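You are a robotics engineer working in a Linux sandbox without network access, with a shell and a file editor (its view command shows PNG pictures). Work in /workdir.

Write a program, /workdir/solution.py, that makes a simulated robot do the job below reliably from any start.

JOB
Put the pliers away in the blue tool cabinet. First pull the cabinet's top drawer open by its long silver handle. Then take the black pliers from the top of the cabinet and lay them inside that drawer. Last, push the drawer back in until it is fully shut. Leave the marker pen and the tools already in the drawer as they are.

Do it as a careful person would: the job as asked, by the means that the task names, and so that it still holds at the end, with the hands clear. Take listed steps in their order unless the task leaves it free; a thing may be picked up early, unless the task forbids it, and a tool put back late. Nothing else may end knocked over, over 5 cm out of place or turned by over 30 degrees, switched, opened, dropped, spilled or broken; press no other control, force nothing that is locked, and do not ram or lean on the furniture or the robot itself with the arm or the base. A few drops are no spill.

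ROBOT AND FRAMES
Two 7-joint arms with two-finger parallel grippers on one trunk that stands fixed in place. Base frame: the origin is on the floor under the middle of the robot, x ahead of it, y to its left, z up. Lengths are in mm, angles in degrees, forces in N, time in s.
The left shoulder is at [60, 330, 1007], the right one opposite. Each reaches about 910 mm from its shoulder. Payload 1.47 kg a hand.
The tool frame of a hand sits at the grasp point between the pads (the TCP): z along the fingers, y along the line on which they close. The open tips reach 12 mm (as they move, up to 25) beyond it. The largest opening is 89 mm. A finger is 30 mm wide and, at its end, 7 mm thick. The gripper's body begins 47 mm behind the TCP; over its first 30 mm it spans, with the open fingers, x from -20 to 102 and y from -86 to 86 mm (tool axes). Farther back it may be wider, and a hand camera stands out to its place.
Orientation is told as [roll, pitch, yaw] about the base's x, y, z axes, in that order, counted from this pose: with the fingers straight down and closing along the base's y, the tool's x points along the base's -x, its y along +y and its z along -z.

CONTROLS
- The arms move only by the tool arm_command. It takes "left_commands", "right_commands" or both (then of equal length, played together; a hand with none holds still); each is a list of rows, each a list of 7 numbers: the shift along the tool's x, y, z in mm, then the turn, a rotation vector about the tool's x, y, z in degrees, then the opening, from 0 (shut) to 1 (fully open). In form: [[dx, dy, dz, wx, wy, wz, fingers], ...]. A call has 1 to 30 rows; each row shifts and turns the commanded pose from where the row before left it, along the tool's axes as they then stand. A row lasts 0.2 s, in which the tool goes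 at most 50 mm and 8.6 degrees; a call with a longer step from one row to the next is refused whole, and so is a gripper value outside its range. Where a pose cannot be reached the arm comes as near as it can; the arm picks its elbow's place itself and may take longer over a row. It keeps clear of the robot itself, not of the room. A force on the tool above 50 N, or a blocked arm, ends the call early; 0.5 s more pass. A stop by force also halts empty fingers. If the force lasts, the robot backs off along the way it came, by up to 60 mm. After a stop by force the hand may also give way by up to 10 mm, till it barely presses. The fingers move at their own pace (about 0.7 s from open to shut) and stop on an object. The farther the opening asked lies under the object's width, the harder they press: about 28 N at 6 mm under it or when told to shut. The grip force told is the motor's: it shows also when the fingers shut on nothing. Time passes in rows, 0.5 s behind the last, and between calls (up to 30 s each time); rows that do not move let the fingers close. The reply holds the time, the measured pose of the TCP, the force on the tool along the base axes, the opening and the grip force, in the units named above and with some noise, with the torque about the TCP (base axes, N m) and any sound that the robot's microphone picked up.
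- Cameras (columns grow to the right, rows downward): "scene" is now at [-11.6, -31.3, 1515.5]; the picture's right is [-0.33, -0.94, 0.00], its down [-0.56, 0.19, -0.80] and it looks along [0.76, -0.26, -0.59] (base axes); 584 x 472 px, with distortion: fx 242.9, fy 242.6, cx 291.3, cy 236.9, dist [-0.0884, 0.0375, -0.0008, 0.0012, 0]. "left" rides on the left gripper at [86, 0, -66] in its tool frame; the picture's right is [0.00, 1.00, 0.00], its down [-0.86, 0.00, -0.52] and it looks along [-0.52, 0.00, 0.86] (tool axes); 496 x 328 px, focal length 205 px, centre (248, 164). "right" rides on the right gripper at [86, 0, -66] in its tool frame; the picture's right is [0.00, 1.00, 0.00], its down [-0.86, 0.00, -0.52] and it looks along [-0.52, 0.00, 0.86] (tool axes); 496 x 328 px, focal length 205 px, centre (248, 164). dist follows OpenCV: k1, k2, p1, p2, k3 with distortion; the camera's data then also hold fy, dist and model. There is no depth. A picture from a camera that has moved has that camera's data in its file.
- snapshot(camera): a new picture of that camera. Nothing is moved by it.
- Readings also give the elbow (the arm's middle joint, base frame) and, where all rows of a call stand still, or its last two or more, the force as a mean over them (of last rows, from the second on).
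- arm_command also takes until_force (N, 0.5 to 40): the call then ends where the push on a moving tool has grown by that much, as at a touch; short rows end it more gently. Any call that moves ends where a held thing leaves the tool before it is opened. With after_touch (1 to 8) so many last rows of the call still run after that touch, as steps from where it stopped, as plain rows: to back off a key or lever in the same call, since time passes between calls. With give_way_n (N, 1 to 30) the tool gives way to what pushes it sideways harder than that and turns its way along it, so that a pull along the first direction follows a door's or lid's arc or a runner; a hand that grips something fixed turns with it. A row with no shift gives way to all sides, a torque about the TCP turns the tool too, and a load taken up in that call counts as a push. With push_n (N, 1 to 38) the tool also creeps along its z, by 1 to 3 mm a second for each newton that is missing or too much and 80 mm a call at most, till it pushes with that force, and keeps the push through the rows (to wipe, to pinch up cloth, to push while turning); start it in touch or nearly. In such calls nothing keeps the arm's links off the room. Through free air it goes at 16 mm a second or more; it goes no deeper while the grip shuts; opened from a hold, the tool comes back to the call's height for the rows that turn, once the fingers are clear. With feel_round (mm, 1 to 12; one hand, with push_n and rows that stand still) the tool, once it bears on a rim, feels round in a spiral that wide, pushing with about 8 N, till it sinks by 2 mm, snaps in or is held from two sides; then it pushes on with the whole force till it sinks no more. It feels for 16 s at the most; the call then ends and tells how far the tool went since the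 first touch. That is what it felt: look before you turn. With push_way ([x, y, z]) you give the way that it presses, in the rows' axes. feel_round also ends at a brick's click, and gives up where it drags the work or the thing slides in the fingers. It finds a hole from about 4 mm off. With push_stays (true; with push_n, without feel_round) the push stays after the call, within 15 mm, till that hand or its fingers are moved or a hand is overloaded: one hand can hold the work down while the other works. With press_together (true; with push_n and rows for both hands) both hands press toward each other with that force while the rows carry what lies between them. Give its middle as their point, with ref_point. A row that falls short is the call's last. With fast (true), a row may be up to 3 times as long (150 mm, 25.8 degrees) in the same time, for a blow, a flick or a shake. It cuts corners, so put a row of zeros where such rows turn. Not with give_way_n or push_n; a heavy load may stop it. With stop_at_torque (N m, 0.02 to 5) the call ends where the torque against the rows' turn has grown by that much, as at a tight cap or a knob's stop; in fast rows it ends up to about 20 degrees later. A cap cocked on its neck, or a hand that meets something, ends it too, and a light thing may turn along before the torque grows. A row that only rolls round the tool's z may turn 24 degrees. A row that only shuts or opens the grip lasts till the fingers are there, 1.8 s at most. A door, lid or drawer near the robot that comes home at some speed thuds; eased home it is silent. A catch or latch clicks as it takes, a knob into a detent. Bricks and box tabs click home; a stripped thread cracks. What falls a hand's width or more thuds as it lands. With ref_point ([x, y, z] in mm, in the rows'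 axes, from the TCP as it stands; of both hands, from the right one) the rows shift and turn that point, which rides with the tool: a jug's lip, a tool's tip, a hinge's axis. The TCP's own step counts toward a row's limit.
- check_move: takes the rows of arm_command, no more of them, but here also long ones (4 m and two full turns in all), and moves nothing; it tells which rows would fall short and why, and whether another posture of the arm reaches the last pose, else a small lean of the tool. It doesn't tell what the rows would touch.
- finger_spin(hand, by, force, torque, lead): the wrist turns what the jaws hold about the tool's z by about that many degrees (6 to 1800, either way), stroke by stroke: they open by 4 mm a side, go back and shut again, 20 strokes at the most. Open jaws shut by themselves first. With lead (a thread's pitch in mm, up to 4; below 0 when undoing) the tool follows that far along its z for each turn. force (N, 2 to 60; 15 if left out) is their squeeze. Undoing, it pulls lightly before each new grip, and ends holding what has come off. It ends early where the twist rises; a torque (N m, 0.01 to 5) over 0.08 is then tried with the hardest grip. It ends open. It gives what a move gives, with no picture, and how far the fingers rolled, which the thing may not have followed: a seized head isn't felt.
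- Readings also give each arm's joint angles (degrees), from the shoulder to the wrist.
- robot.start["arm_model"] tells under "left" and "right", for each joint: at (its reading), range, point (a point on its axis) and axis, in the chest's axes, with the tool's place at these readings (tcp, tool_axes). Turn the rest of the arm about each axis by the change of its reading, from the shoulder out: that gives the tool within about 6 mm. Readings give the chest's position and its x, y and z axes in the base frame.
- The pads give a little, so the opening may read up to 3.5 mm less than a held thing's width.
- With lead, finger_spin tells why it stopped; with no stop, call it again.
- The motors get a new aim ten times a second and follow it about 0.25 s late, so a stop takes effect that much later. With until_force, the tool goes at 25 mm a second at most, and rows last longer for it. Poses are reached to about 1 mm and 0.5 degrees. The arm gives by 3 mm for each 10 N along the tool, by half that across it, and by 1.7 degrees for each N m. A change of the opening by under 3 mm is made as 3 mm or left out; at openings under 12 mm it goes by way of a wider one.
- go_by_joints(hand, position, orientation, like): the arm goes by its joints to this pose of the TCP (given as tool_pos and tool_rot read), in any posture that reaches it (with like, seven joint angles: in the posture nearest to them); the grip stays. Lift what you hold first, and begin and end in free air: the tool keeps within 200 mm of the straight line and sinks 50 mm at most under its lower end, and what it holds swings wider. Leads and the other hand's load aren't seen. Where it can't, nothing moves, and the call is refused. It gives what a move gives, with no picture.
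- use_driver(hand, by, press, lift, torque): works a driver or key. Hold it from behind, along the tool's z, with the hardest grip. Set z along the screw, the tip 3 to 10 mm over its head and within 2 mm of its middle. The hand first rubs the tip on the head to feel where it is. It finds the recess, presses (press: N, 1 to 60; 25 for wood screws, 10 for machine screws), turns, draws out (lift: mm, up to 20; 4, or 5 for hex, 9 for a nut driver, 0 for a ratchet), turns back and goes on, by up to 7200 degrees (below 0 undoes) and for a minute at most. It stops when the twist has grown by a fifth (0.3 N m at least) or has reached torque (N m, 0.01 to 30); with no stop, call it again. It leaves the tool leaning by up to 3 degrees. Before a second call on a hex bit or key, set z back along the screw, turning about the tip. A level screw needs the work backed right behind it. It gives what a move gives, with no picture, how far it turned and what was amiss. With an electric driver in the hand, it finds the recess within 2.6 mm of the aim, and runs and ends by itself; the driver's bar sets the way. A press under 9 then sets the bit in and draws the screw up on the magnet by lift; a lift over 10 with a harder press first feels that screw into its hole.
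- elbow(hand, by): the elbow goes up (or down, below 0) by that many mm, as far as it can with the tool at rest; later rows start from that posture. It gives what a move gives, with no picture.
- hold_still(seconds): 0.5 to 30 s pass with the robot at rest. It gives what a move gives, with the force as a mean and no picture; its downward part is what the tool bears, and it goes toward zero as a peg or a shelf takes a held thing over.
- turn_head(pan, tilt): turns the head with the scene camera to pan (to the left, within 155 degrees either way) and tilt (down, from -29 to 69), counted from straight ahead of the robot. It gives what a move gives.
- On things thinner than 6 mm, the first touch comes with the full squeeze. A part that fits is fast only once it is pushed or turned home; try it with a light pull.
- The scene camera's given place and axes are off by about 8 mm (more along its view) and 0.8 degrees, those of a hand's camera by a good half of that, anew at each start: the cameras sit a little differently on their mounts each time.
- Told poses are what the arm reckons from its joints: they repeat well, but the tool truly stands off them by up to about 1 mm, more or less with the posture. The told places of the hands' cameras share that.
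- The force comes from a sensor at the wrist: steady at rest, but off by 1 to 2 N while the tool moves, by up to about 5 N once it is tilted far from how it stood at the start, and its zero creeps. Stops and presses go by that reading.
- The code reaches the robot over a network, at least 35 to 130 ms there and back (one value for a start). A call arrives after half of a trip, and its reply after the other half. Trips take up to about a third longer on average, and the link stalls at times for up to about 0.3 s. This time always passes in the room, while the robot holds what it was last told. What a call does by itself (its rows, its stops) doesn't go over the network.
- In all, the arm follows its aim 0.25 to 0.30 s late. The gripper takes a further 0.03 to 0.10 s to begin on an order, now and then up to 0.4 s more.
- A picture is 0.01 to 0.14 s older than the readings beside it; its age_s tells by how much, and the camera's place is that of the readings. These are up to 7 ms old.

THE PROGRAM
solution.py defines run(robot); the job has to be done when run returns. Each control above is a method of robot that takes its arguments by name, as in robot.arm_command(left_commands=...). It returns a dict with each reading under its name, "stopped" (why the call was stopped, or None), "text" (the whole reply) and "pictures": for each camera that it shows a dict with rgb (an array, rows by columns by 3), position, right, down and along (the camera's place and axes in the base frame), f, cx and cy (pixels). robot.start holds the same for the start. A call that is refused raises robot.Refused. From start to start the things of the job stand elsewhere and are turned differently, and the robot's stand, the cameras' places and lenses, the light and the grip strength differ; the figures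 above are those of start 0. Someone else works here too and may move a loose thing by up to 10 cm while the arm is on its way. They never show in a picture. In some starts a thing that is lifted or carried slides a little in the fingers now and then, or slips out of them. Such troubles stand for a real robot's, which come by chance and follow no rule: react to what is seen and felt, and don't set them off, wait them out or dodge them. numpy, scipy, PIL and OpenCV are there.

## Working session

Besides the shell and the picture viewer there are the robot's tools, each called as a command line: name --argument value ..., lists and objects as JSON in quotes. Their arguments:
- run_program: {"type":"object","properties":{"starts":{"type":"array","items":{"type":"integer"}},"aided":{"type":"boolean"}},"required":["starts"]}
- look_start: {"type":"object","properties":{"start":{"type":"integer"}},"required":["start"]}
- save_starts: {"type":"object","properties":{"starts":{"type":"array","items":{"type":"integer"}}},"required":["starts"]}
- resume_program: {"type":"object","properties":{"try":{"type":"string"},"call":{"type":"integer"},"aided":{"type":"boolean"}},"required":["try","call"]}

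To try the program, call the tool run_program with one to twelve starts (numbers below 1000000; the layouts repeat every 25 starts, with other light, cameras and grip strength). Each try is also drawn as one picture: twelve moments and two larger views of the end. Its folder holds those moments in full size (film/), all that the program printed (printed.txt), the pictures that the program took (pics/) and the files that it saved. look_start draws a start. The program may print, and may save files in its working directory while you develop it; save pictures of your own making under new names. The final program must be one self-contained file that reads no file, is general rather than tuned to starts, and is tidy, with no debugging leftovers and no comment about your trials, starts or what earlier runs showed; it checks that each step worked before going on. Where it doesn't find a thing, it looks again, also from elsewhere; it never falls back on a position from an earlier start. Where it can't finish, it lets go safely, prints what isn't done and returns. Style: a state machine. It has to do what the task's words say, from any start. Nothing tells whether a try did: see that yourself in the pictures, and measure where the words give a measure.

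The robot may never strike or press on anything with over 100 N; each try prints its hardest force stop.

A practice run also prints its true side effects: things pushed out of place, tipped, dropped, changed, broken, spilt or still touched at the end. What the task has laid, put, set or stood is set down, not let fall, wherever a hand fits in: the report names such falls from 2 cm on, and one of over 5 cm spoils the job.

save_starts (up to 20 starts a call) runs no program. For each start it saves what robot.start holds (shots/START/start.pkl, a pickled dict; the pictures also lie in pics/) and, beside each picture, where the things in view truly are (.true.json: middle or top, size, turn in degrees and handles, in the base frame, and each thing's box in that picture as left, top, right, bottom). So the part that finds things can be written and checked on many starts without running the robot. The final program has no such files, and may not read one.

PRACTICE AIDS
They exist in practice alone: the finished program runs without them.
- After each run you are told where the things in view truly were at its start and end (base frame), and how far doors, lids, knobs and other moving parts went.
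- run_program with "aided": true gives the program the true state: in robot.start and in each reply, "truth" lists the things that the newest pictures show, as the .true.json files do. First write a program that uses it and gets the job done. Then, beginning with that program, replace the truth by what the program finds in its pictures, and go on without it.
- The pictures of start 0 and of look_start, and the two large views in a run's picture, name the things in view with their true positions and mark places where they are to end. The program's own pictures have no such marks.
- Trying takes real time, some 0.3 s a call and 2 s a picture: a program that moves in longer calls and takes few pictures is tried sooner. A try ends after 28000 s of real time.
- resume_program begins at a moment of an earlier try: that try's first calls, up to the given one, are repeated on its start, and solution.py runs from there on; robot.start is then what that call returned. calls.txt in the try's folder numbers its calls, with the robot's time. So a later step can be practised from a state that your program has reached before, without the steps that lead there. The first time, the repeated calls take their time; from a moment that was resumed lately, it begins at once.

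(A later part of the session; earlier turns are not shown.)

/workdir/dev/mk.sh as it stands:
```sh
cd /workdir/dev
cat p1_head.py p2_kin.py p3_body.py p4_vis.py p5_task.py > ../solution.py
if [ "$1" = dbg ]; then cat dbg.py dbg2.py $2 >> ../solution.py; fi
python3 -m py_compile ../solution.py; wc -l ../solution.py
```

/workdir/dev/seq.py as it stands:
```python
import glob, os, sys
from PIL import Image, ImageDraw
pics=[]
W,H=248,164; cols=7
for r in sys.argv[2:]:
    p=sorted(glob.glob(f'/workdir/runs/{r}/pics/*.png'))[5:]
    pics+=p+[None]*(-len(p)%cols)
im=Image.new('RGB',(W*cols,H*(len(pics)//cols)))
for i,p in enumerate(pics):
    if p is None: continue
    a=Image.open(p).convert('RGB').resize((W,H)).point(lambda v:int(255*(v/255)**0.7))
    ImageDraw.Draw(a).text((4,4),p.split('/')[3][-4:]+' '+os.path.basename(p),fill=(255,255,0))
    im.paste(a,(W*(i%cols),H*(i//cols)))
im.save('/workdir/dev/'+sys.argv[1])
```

View /workdir/dev/s1042.png

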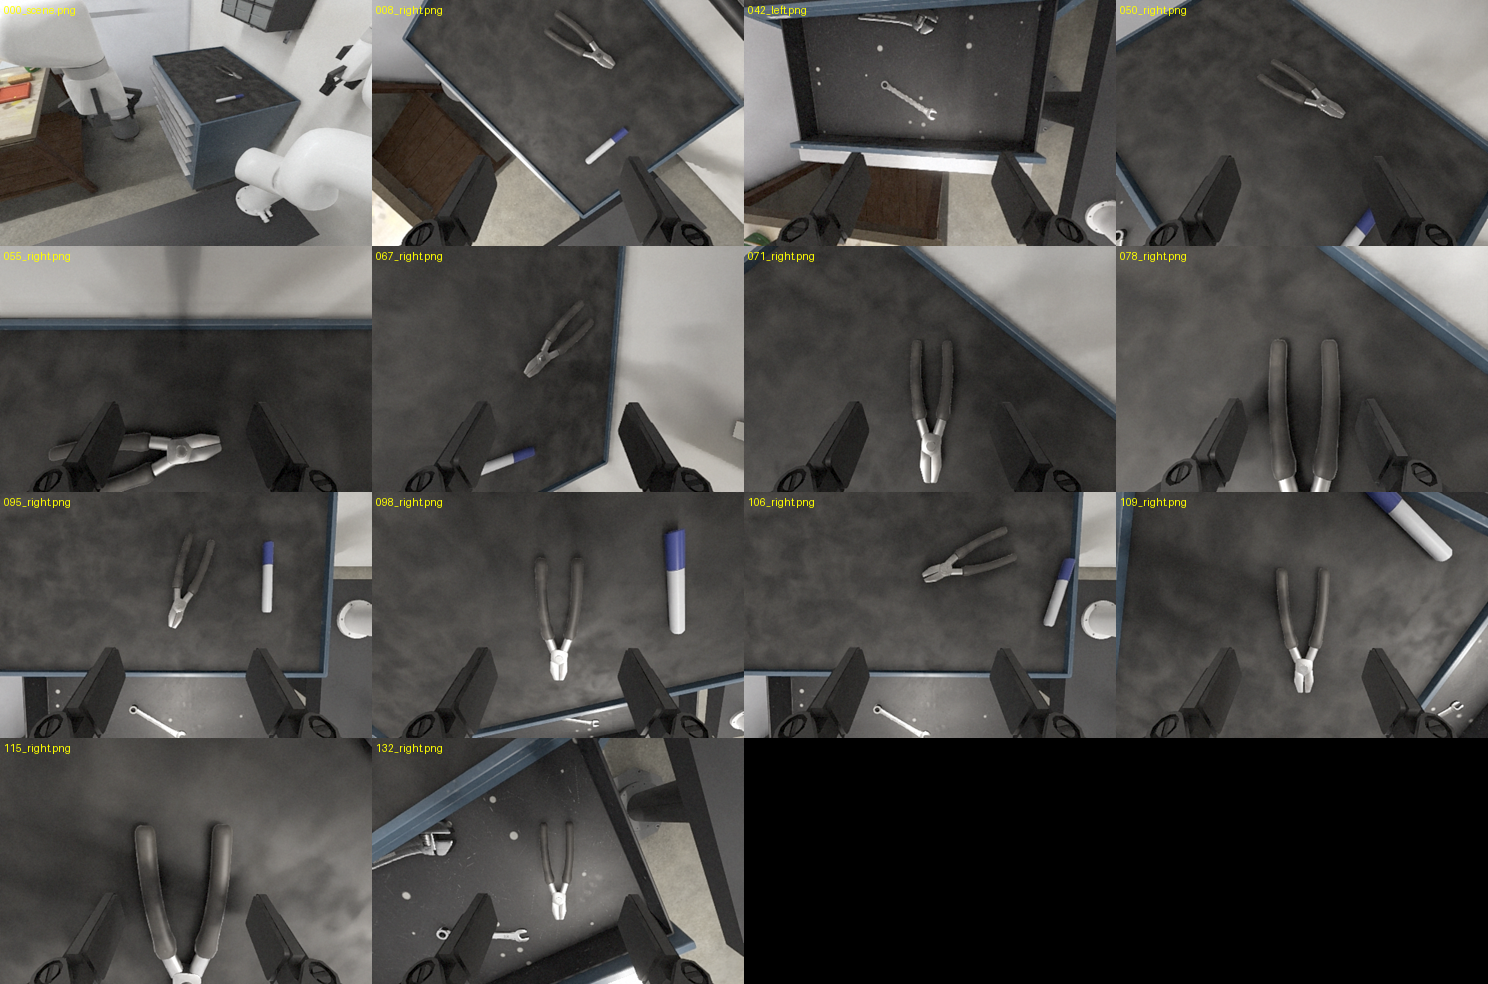

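View /workdir/runs/023_start1042/film.png

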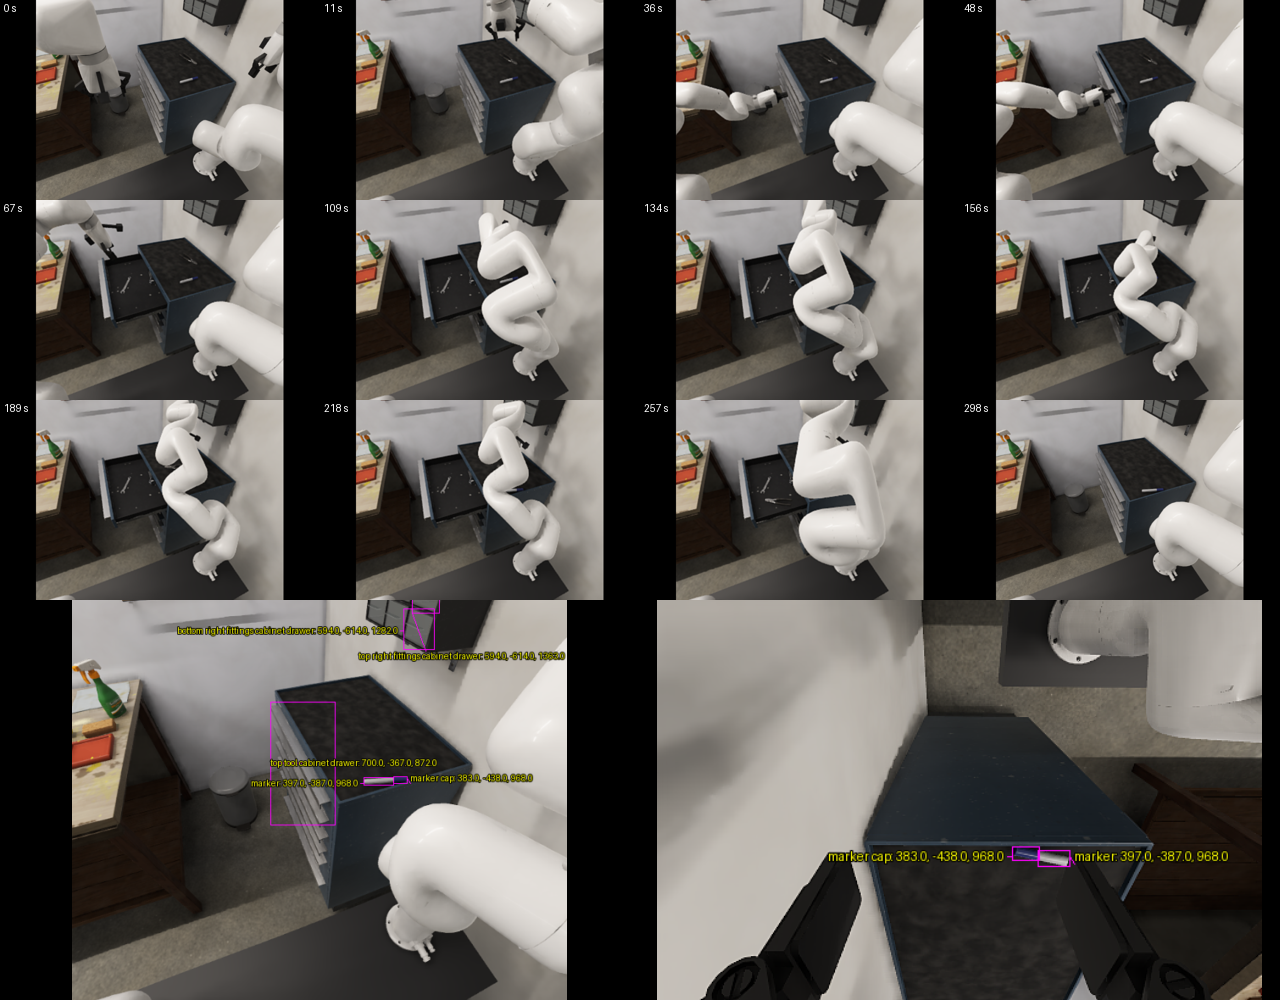

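```bash
cd /workdir && sed -n 76,86p runs/023_start1042/calls.txt && cp solution.py dev/v3/solution_final.py && cat > solution.py <<'EOF'
def run(robot):
    def show(r, tag):
        print(tag, r.get("time"), r.get("right_tool_pos"), r.get("right_tool_rot"), r.get("right_grip_width"), r.get("right_force"), r.get("stopped"))
        for t in r.get("truth", []):
            if "pliers" in str(t.get("name")) or "marker" in str(t.get("name")):
                print("   ", {k: v for k, v in t.items() if k in ("name", "middle", "turn", "turned", "turn_deg")})
    show(robot.start, "start")
    show(robot.snapshot(camera="right"), "snap")
    robot.hold_still(seconds=2)
    show(robot.snapshot(camera="right"), "later")
EOF
```

```text
76 179.3 s snapshot
77 189.3 s go_by_joints
78 189.3 s snapshot
79 193.5 s arm_command
80 194.2 s arm_command
81 198.8 s arm_command
82 200.9 s arm_command
83 203.2 s go_by_joints
84 204.3 s arm_command
85 204.4 s snapshot
86 217.8 s go_by_joints
```

resume_program --try "023_start1042" --call 80 --aided true

```text
start 1042: the program ran to its end; ended at 197 s after 3 calls; force stops 0; side effects: none; picture: runs/024_start1042/film.png
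truly, at the start (base frame, mm): top tool cabinet drawer middle [700.0, -367.0, 872.0], slid to 0.0 (shut 0.0, open 375.0); pliers middle [695.0, -535.0, 968.0], turned -170.0 degrees; marker cap middle [481.0, -465.0, 968.0], turned 0.0 degrees; marker middle [481.0, -413.0, 968.0], turned 0.0 degrees; bottom right fittings cabinet drawer middle [594.0, -614.0, 1282.0], slid to 0.0 (shut 0.0, open 125.0); top right fittings cabinet drawer middle [594.0, -614.0, 1363.0], slid to 0.0 (shut 0.0, open 125.0)
truly, at the end (base frame, mm): top tool cabinet drawer middle [700.0, -56.0, 872.0], slid to 311.0 (shut 0.0, open 375.0); pliers middle [636.0, -416.0, 968.0], turned 72.0 degrees; top tool cabinet drawer inside top [700.0, -146.0, 852.0], turned 180.0 degrees; marker middle [481.0, -413.0, 968.0], turned 0.0 degrees; marker cap middle [481.0, -465.0, 968.0], turned 0.0 degrees; bottom right fittings cabinet drawer middle [594.0, -614.0, 1282.0], slid to 0.0 (shut 0.0, open 125.0); bottom middle fittings cabinet drawer middle [700.0, -614.0, 1282.0], slid to 0.0 (shut 0.0, open 125.0); adjustable spanner middle [732.0, -254.0, 860.0], turned 171.0 degrees; second tool cabinet drawer middle [700.0, -367.0, 779.0], slid to 0.0 (shut 0.0, open 375.0); bottom left fittings cabinet drawer middle [806.0, -614.0, 1282.0], slid to 0.0 (shut 0.0, open 125.0); top right fittings cabinet drawer middle [594.0, -614.0, 1363.0], slid to 0.0 (shut 0.0, open 125.0); top middle fittings cabinet drawer middle [700.0, -614.0, 1363.0], slid to 0.0 (shut 0.0, open 125.0); third tool cabinet drawer middle [700.0, -367.0, 685.0], slid to 0.0 (shut 0.0, open 375.0); spanner middle [703.0, -55.0, 856.0], turned 149.0 degrees
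truly, parts that move: top tool cabinet drawer slides from 0 (shut) to 375 (open) mm: 0 at the start, 0 to 311 on the way, 311 at the end; bottom right fittings cabinet drawer slides from 0 (shut) to 125 (open) mm: 0 at the start, 0 to 0 on the way, 0 at the end; top right fittings cabinet drawer slides from 0 (shut) to 125 (open) mm: 0 at the start, 0 to 0 on the way, 0 at the end; bottom middle fittings cabinet drawer slides from 0 (shut) to 125 (open) mm: 0 at the start, 0 to 0 on the way, 0 at the end; top middle fittings cabinet drawer slides from 0 (shut) to 125 (open) mm: 0 at the start, 0 to 0 on the way, 0 at the end; bottom left fittings cabinet drawer slides from 0 (shut) to 125 (open) mm: 0 at the start, 0 to 0 on the way, 0 at the end; second tool cabinet drawer slides from 0 (shut) to 375 (open) mm: 0 at the start, 0 to 0 on the way, 0 at the end; third tool cabinet drawer slides from 0 (shut) to 375 (open) mm: 0 at the start, 0 to 0 on the way, 0 at the end
start 194.2 [623.9, -430.9, 1073.6] [-0.1, 8.4, 71.3] 81.6 [0.0, -0.2, -0.3] None
    {'name': 'pliers'}
    {'name': 'marker'}
    {'name': 'marker cap'}
snap None None None None None None
    {'name': 'pliers'}
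    {'name': 'marker'}
    {'name': 'marker cap'}
later None None None None None None
    {'name': 'pliers'}
    {'name': 'marker'}
    {'name': 'marker cap'}
```

```bash
cd /workdir && cat > solution.py <<'EOF'
import numpy as np
from scipy.spatial.transform import Rotation as Rot
def run(robot):
    r = robot.start
    R = Rot.from_euler("xyz", r["right_tool_rot"], degrees=True).as_matrix() @ np.diag([-1., 1, -1])
    step = R.T @ np.array([2., 6., -90.]) / 9
    for k in range(9):
        r = robot.arm_command(right_commands=[[*map(float, step), 0, 0, 0, 81.6 / 89]], until_force=5)
        s = robot.snapshot(camera="right")
        print(r["time"], r["right_tool_pos"], r["right_force"], r["stopped"], [[v for kk, v in t.items() if "middle" in kk or "turn" in kk] for t in s["truth"] if t["name"] in ("pliers", "marker")])
        if r["stopped"]:
            break
EOF
```

```text
(no output)
```

resume_program --try "023_start1042" --call 80 --aided true

```text
start 1042: the program ran to its end; ended at 203 s after 18 calls; force stops 0; side effects: none; picture: runs/025_start1042/film.png
truly, at the start (base frame, mm): top tool cabinet drawer middle [700.0, -367.0, 872.0], slid to 0.0 (shut 0.0, open 375.0); pliers middle [695.0, -535.0, 968.0], turned -170.0 degrees; marker cap middle [481.0, -465.0, 968.0], turned 0.0 degrees; marker middle [481.0, -413.0, 968.0], turned 0.0 degrees; bottom right fittings cabinet drawer middle [594.0, -614.0, 1282.0], slid to 0.0 (shut 0.0, open 125.0); top right fittings cabinet drawer middle [594.0, -614.0, 1363.0], slid to 0.0 (shut 0.0, open 125.0)
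truly, at the end (base frame, mm): top tool cabinet drawer middle [700.0, -56.0, 872.0], slid to 311.0 (shut 0.0, open 375.0); pliers middle [567.0, -462.0, 968.0], turned 25.0 degrees; top tool cabinet drawer inside top [700.0, -146.0, 852.0], turned 180.0 degrees; second tool cabinet drawer middle [700.0, -367.0, 779.0], slid to 0.0 (shut 0.0, open 375.0); adjustable spanner middle [732.0, -254.0, 860.0], turned 171.0 degrees; marker middle [397.0, -387.0, 968.0], turned -15.0 degrees; marker cap middle [383.0, -438.0, 968.0], turned -15.0 degrees; third tool cabinet drawer middle [700.0, -367.0, 685.0], slid to 0.0 (shut 0.0, open 375.0); bottom right fittings cabinet drawer middle [594.0, -614.0, 1282.0], slid to 0.0 (shut 0.0, open 125.0); bottom middle fittings cabinet drawer middle [700.0, -614.0, 1282.0], slid to 0.0 (shut 0.0, open 125.0); bottom left fittings cabinet drawer middle [806.0, -614.0, 1282.0], slid to 0.0 (shut 0.0, open 125.0); spanner middle [703.0, -55.0, 856.0], turned 149.0 degrees; fourth tool cabinet drawer middle [700.0, -367.0, 592.0], slid to 0.0 (shut 0.0, open 375.0); top right fittings cabinet drawer middle [594.0, -614.0, 1363.0], slid to 0.0 (shut 0.0, open 125.0); top middle fittings cabinet drawer middle [700.0, -614.0, 1363.0], slid to 0.0 (shut 0.0, open 125.0)
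truly, parts that move: top tool cabinet drawer slides from 0 (shut) to 375 (open) mm: 0 at the start, 0 to 311 on the way, 311 at the end; bottom right fittings cabinet drawer slides from 0 (shut) to 125 (open) mm: 0 at the start, 0 to 0 on the way, 0 at the end; top right fittings cabinet drawer slides from 0 (shut) to 125 (open) mm: 0 at the start, 0 to 0 on the way, 0 at the end; bottom middle fittings cabinet drawer slides from 0 (shut) to 125 (open) mm: 0 at the start, 0 to 0 on the way, 0 at the end; second tool cabinet drawer slides from 0 (shut) to 375 (open) mm: 0 at the start, 0 to 0 on the way, 0 at the end; bottom left fittings cabinet drawer slides from 0 (shut) to 125 (open) mm: 0 at the start, 0 to 0 on the way, 0 at the end; top middle fittings cabinet drawer slides from 0 (shut) to 125 (open) mm: 0 at the start, 0 to 0 on the way, 0 at the end; third tool cabinet drawer slides from 0 (shut) to 375 (open) mm: 0 at the start, 0 to 0 on the way, 0 at the end
195.2 [624.8, -430.0, 1063.9] [-0.2, -0.2, 0.1] None [[], []]
196.2 [624.7, -429.4, 1053.8] [-0.2, -0.2, 0.0] None [[], []]
197.2 [624.7, -429.1, 1043.3] [-0.4, -0.3, 0.0] None [[], []]
198.3 [625.2, -428.4, 1033.6] [-0.2, -0.2, 0.2] None [[]]
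199.3 [625.8, -427.4, 1023.6] [-0.1, -0.3, 0.0] None [[]]
200.3 [625.8, -426.5, 1013.6] [-0.1, -0.1, 0.2] None [[]]
201.3 [626.3, -425.8, 1004.1] [-0.2, 0.0, 0.1] None [[]]
202.3 [626.4, -425.7, 993.6] [-0.3, -0.1, 0.1] None [[]]
203.3 [626.0, -424.3, 983.2] [-0.2, -0.2, 0.2] None [[]]
```

```bash
cd /workdir && sh dev/mk.sh && cmp solution.py runs/023_start1056/solution.py && cmp solution.py runs/020_start1000/solution.py && echo same && python3 dev/seq.py slips023.png 023_start1029 023_start1030 023_start1033
```

```text
1416 ../solution.py
same
```

View /workdir/dev/last_023.png

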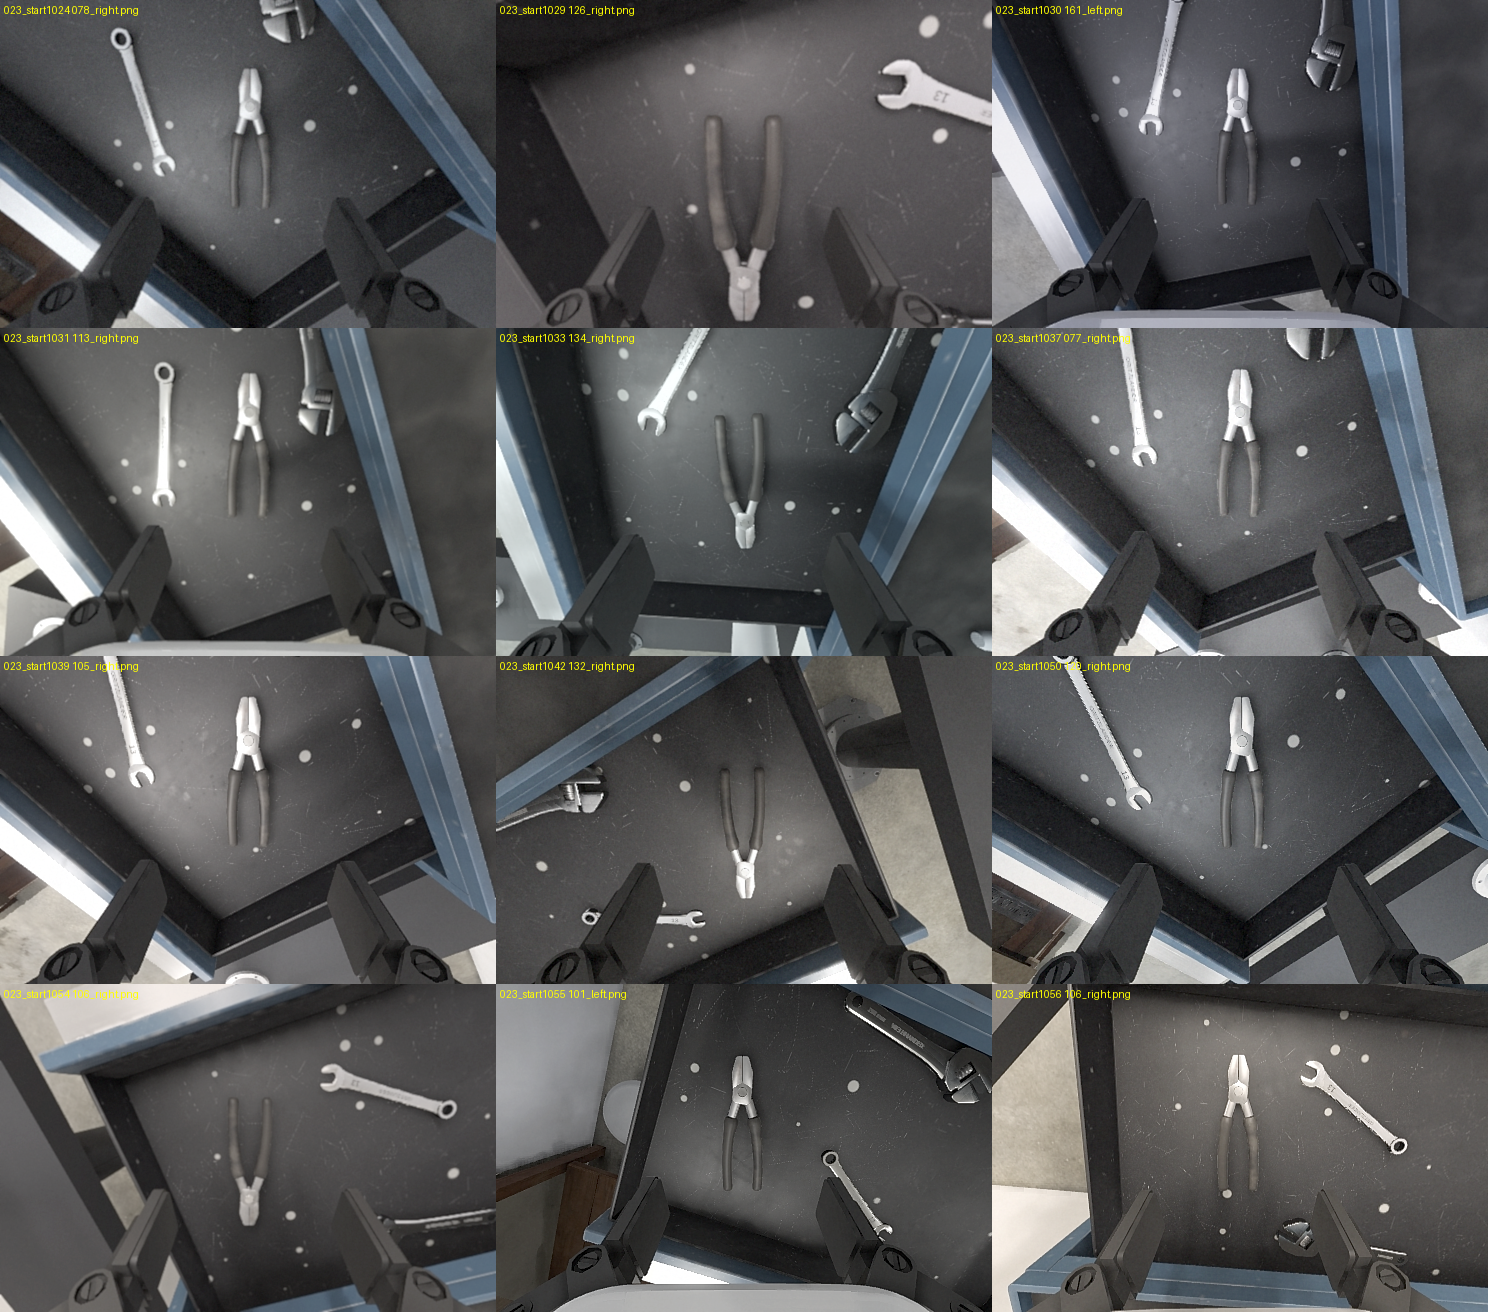

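View /workdir/dev/slips023.png

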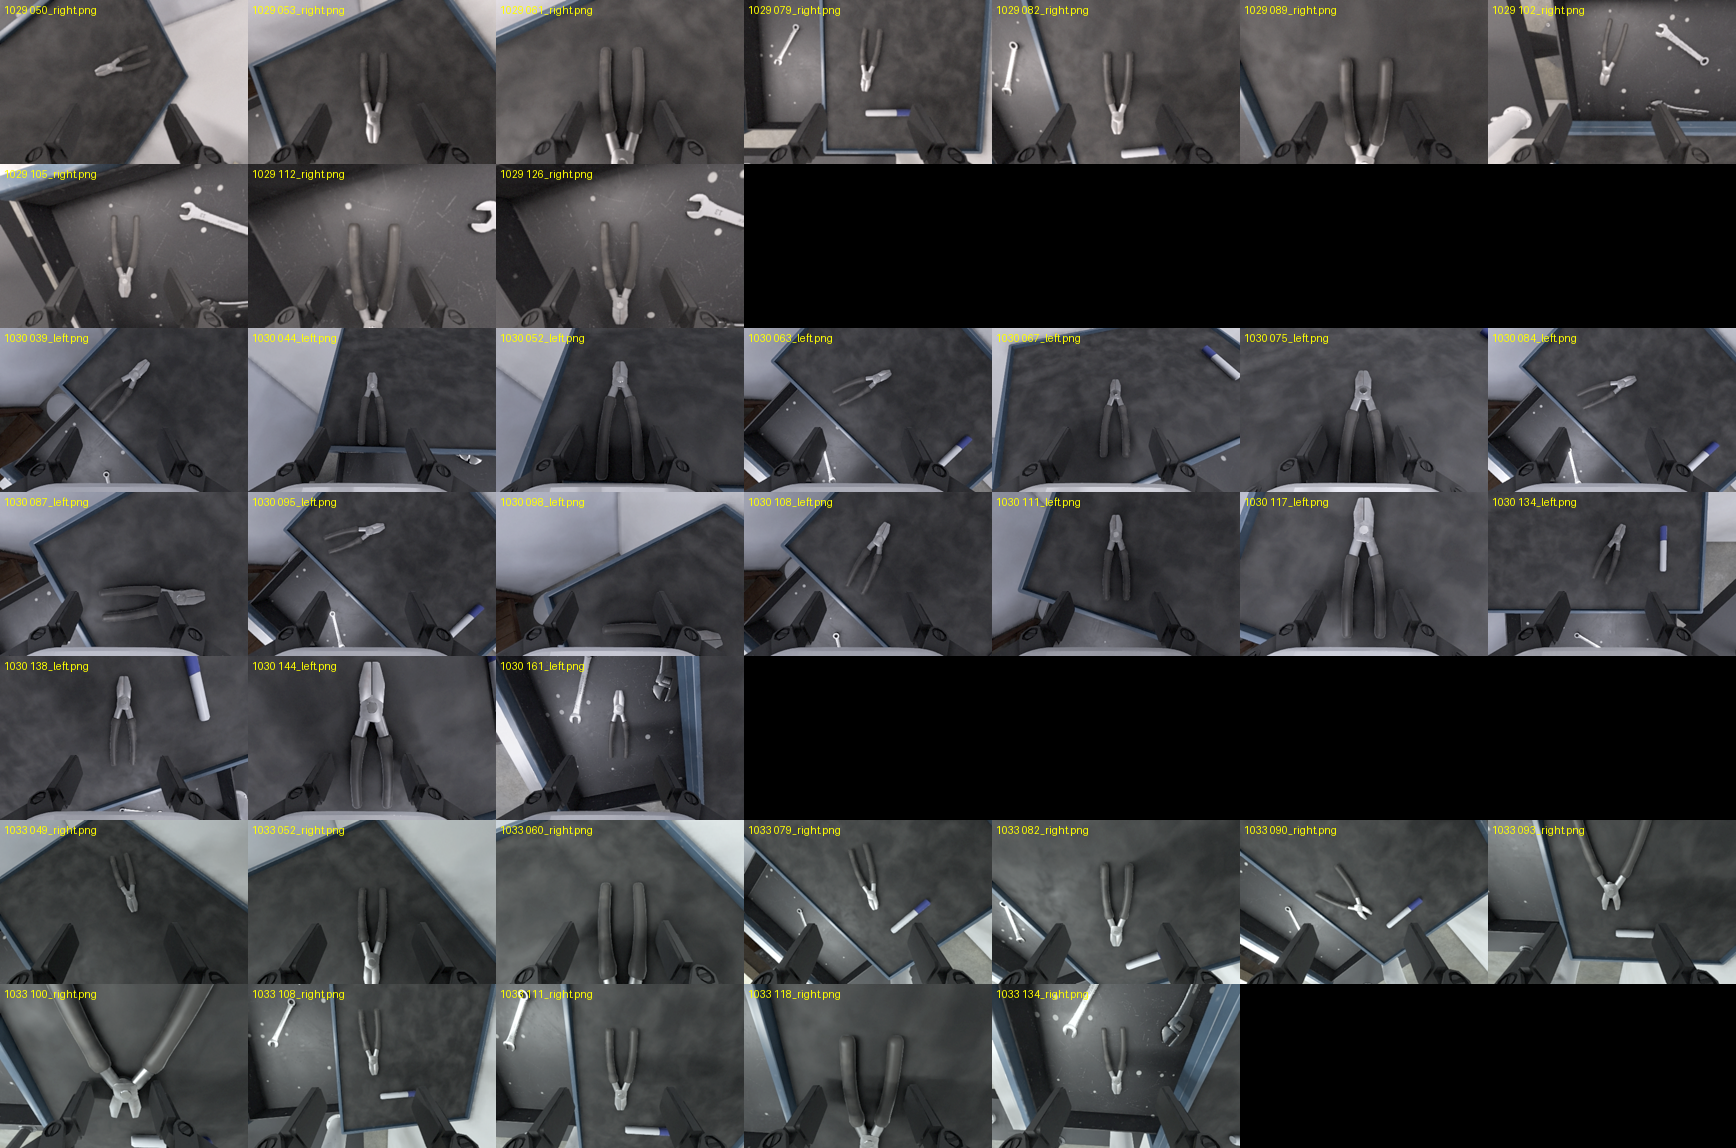

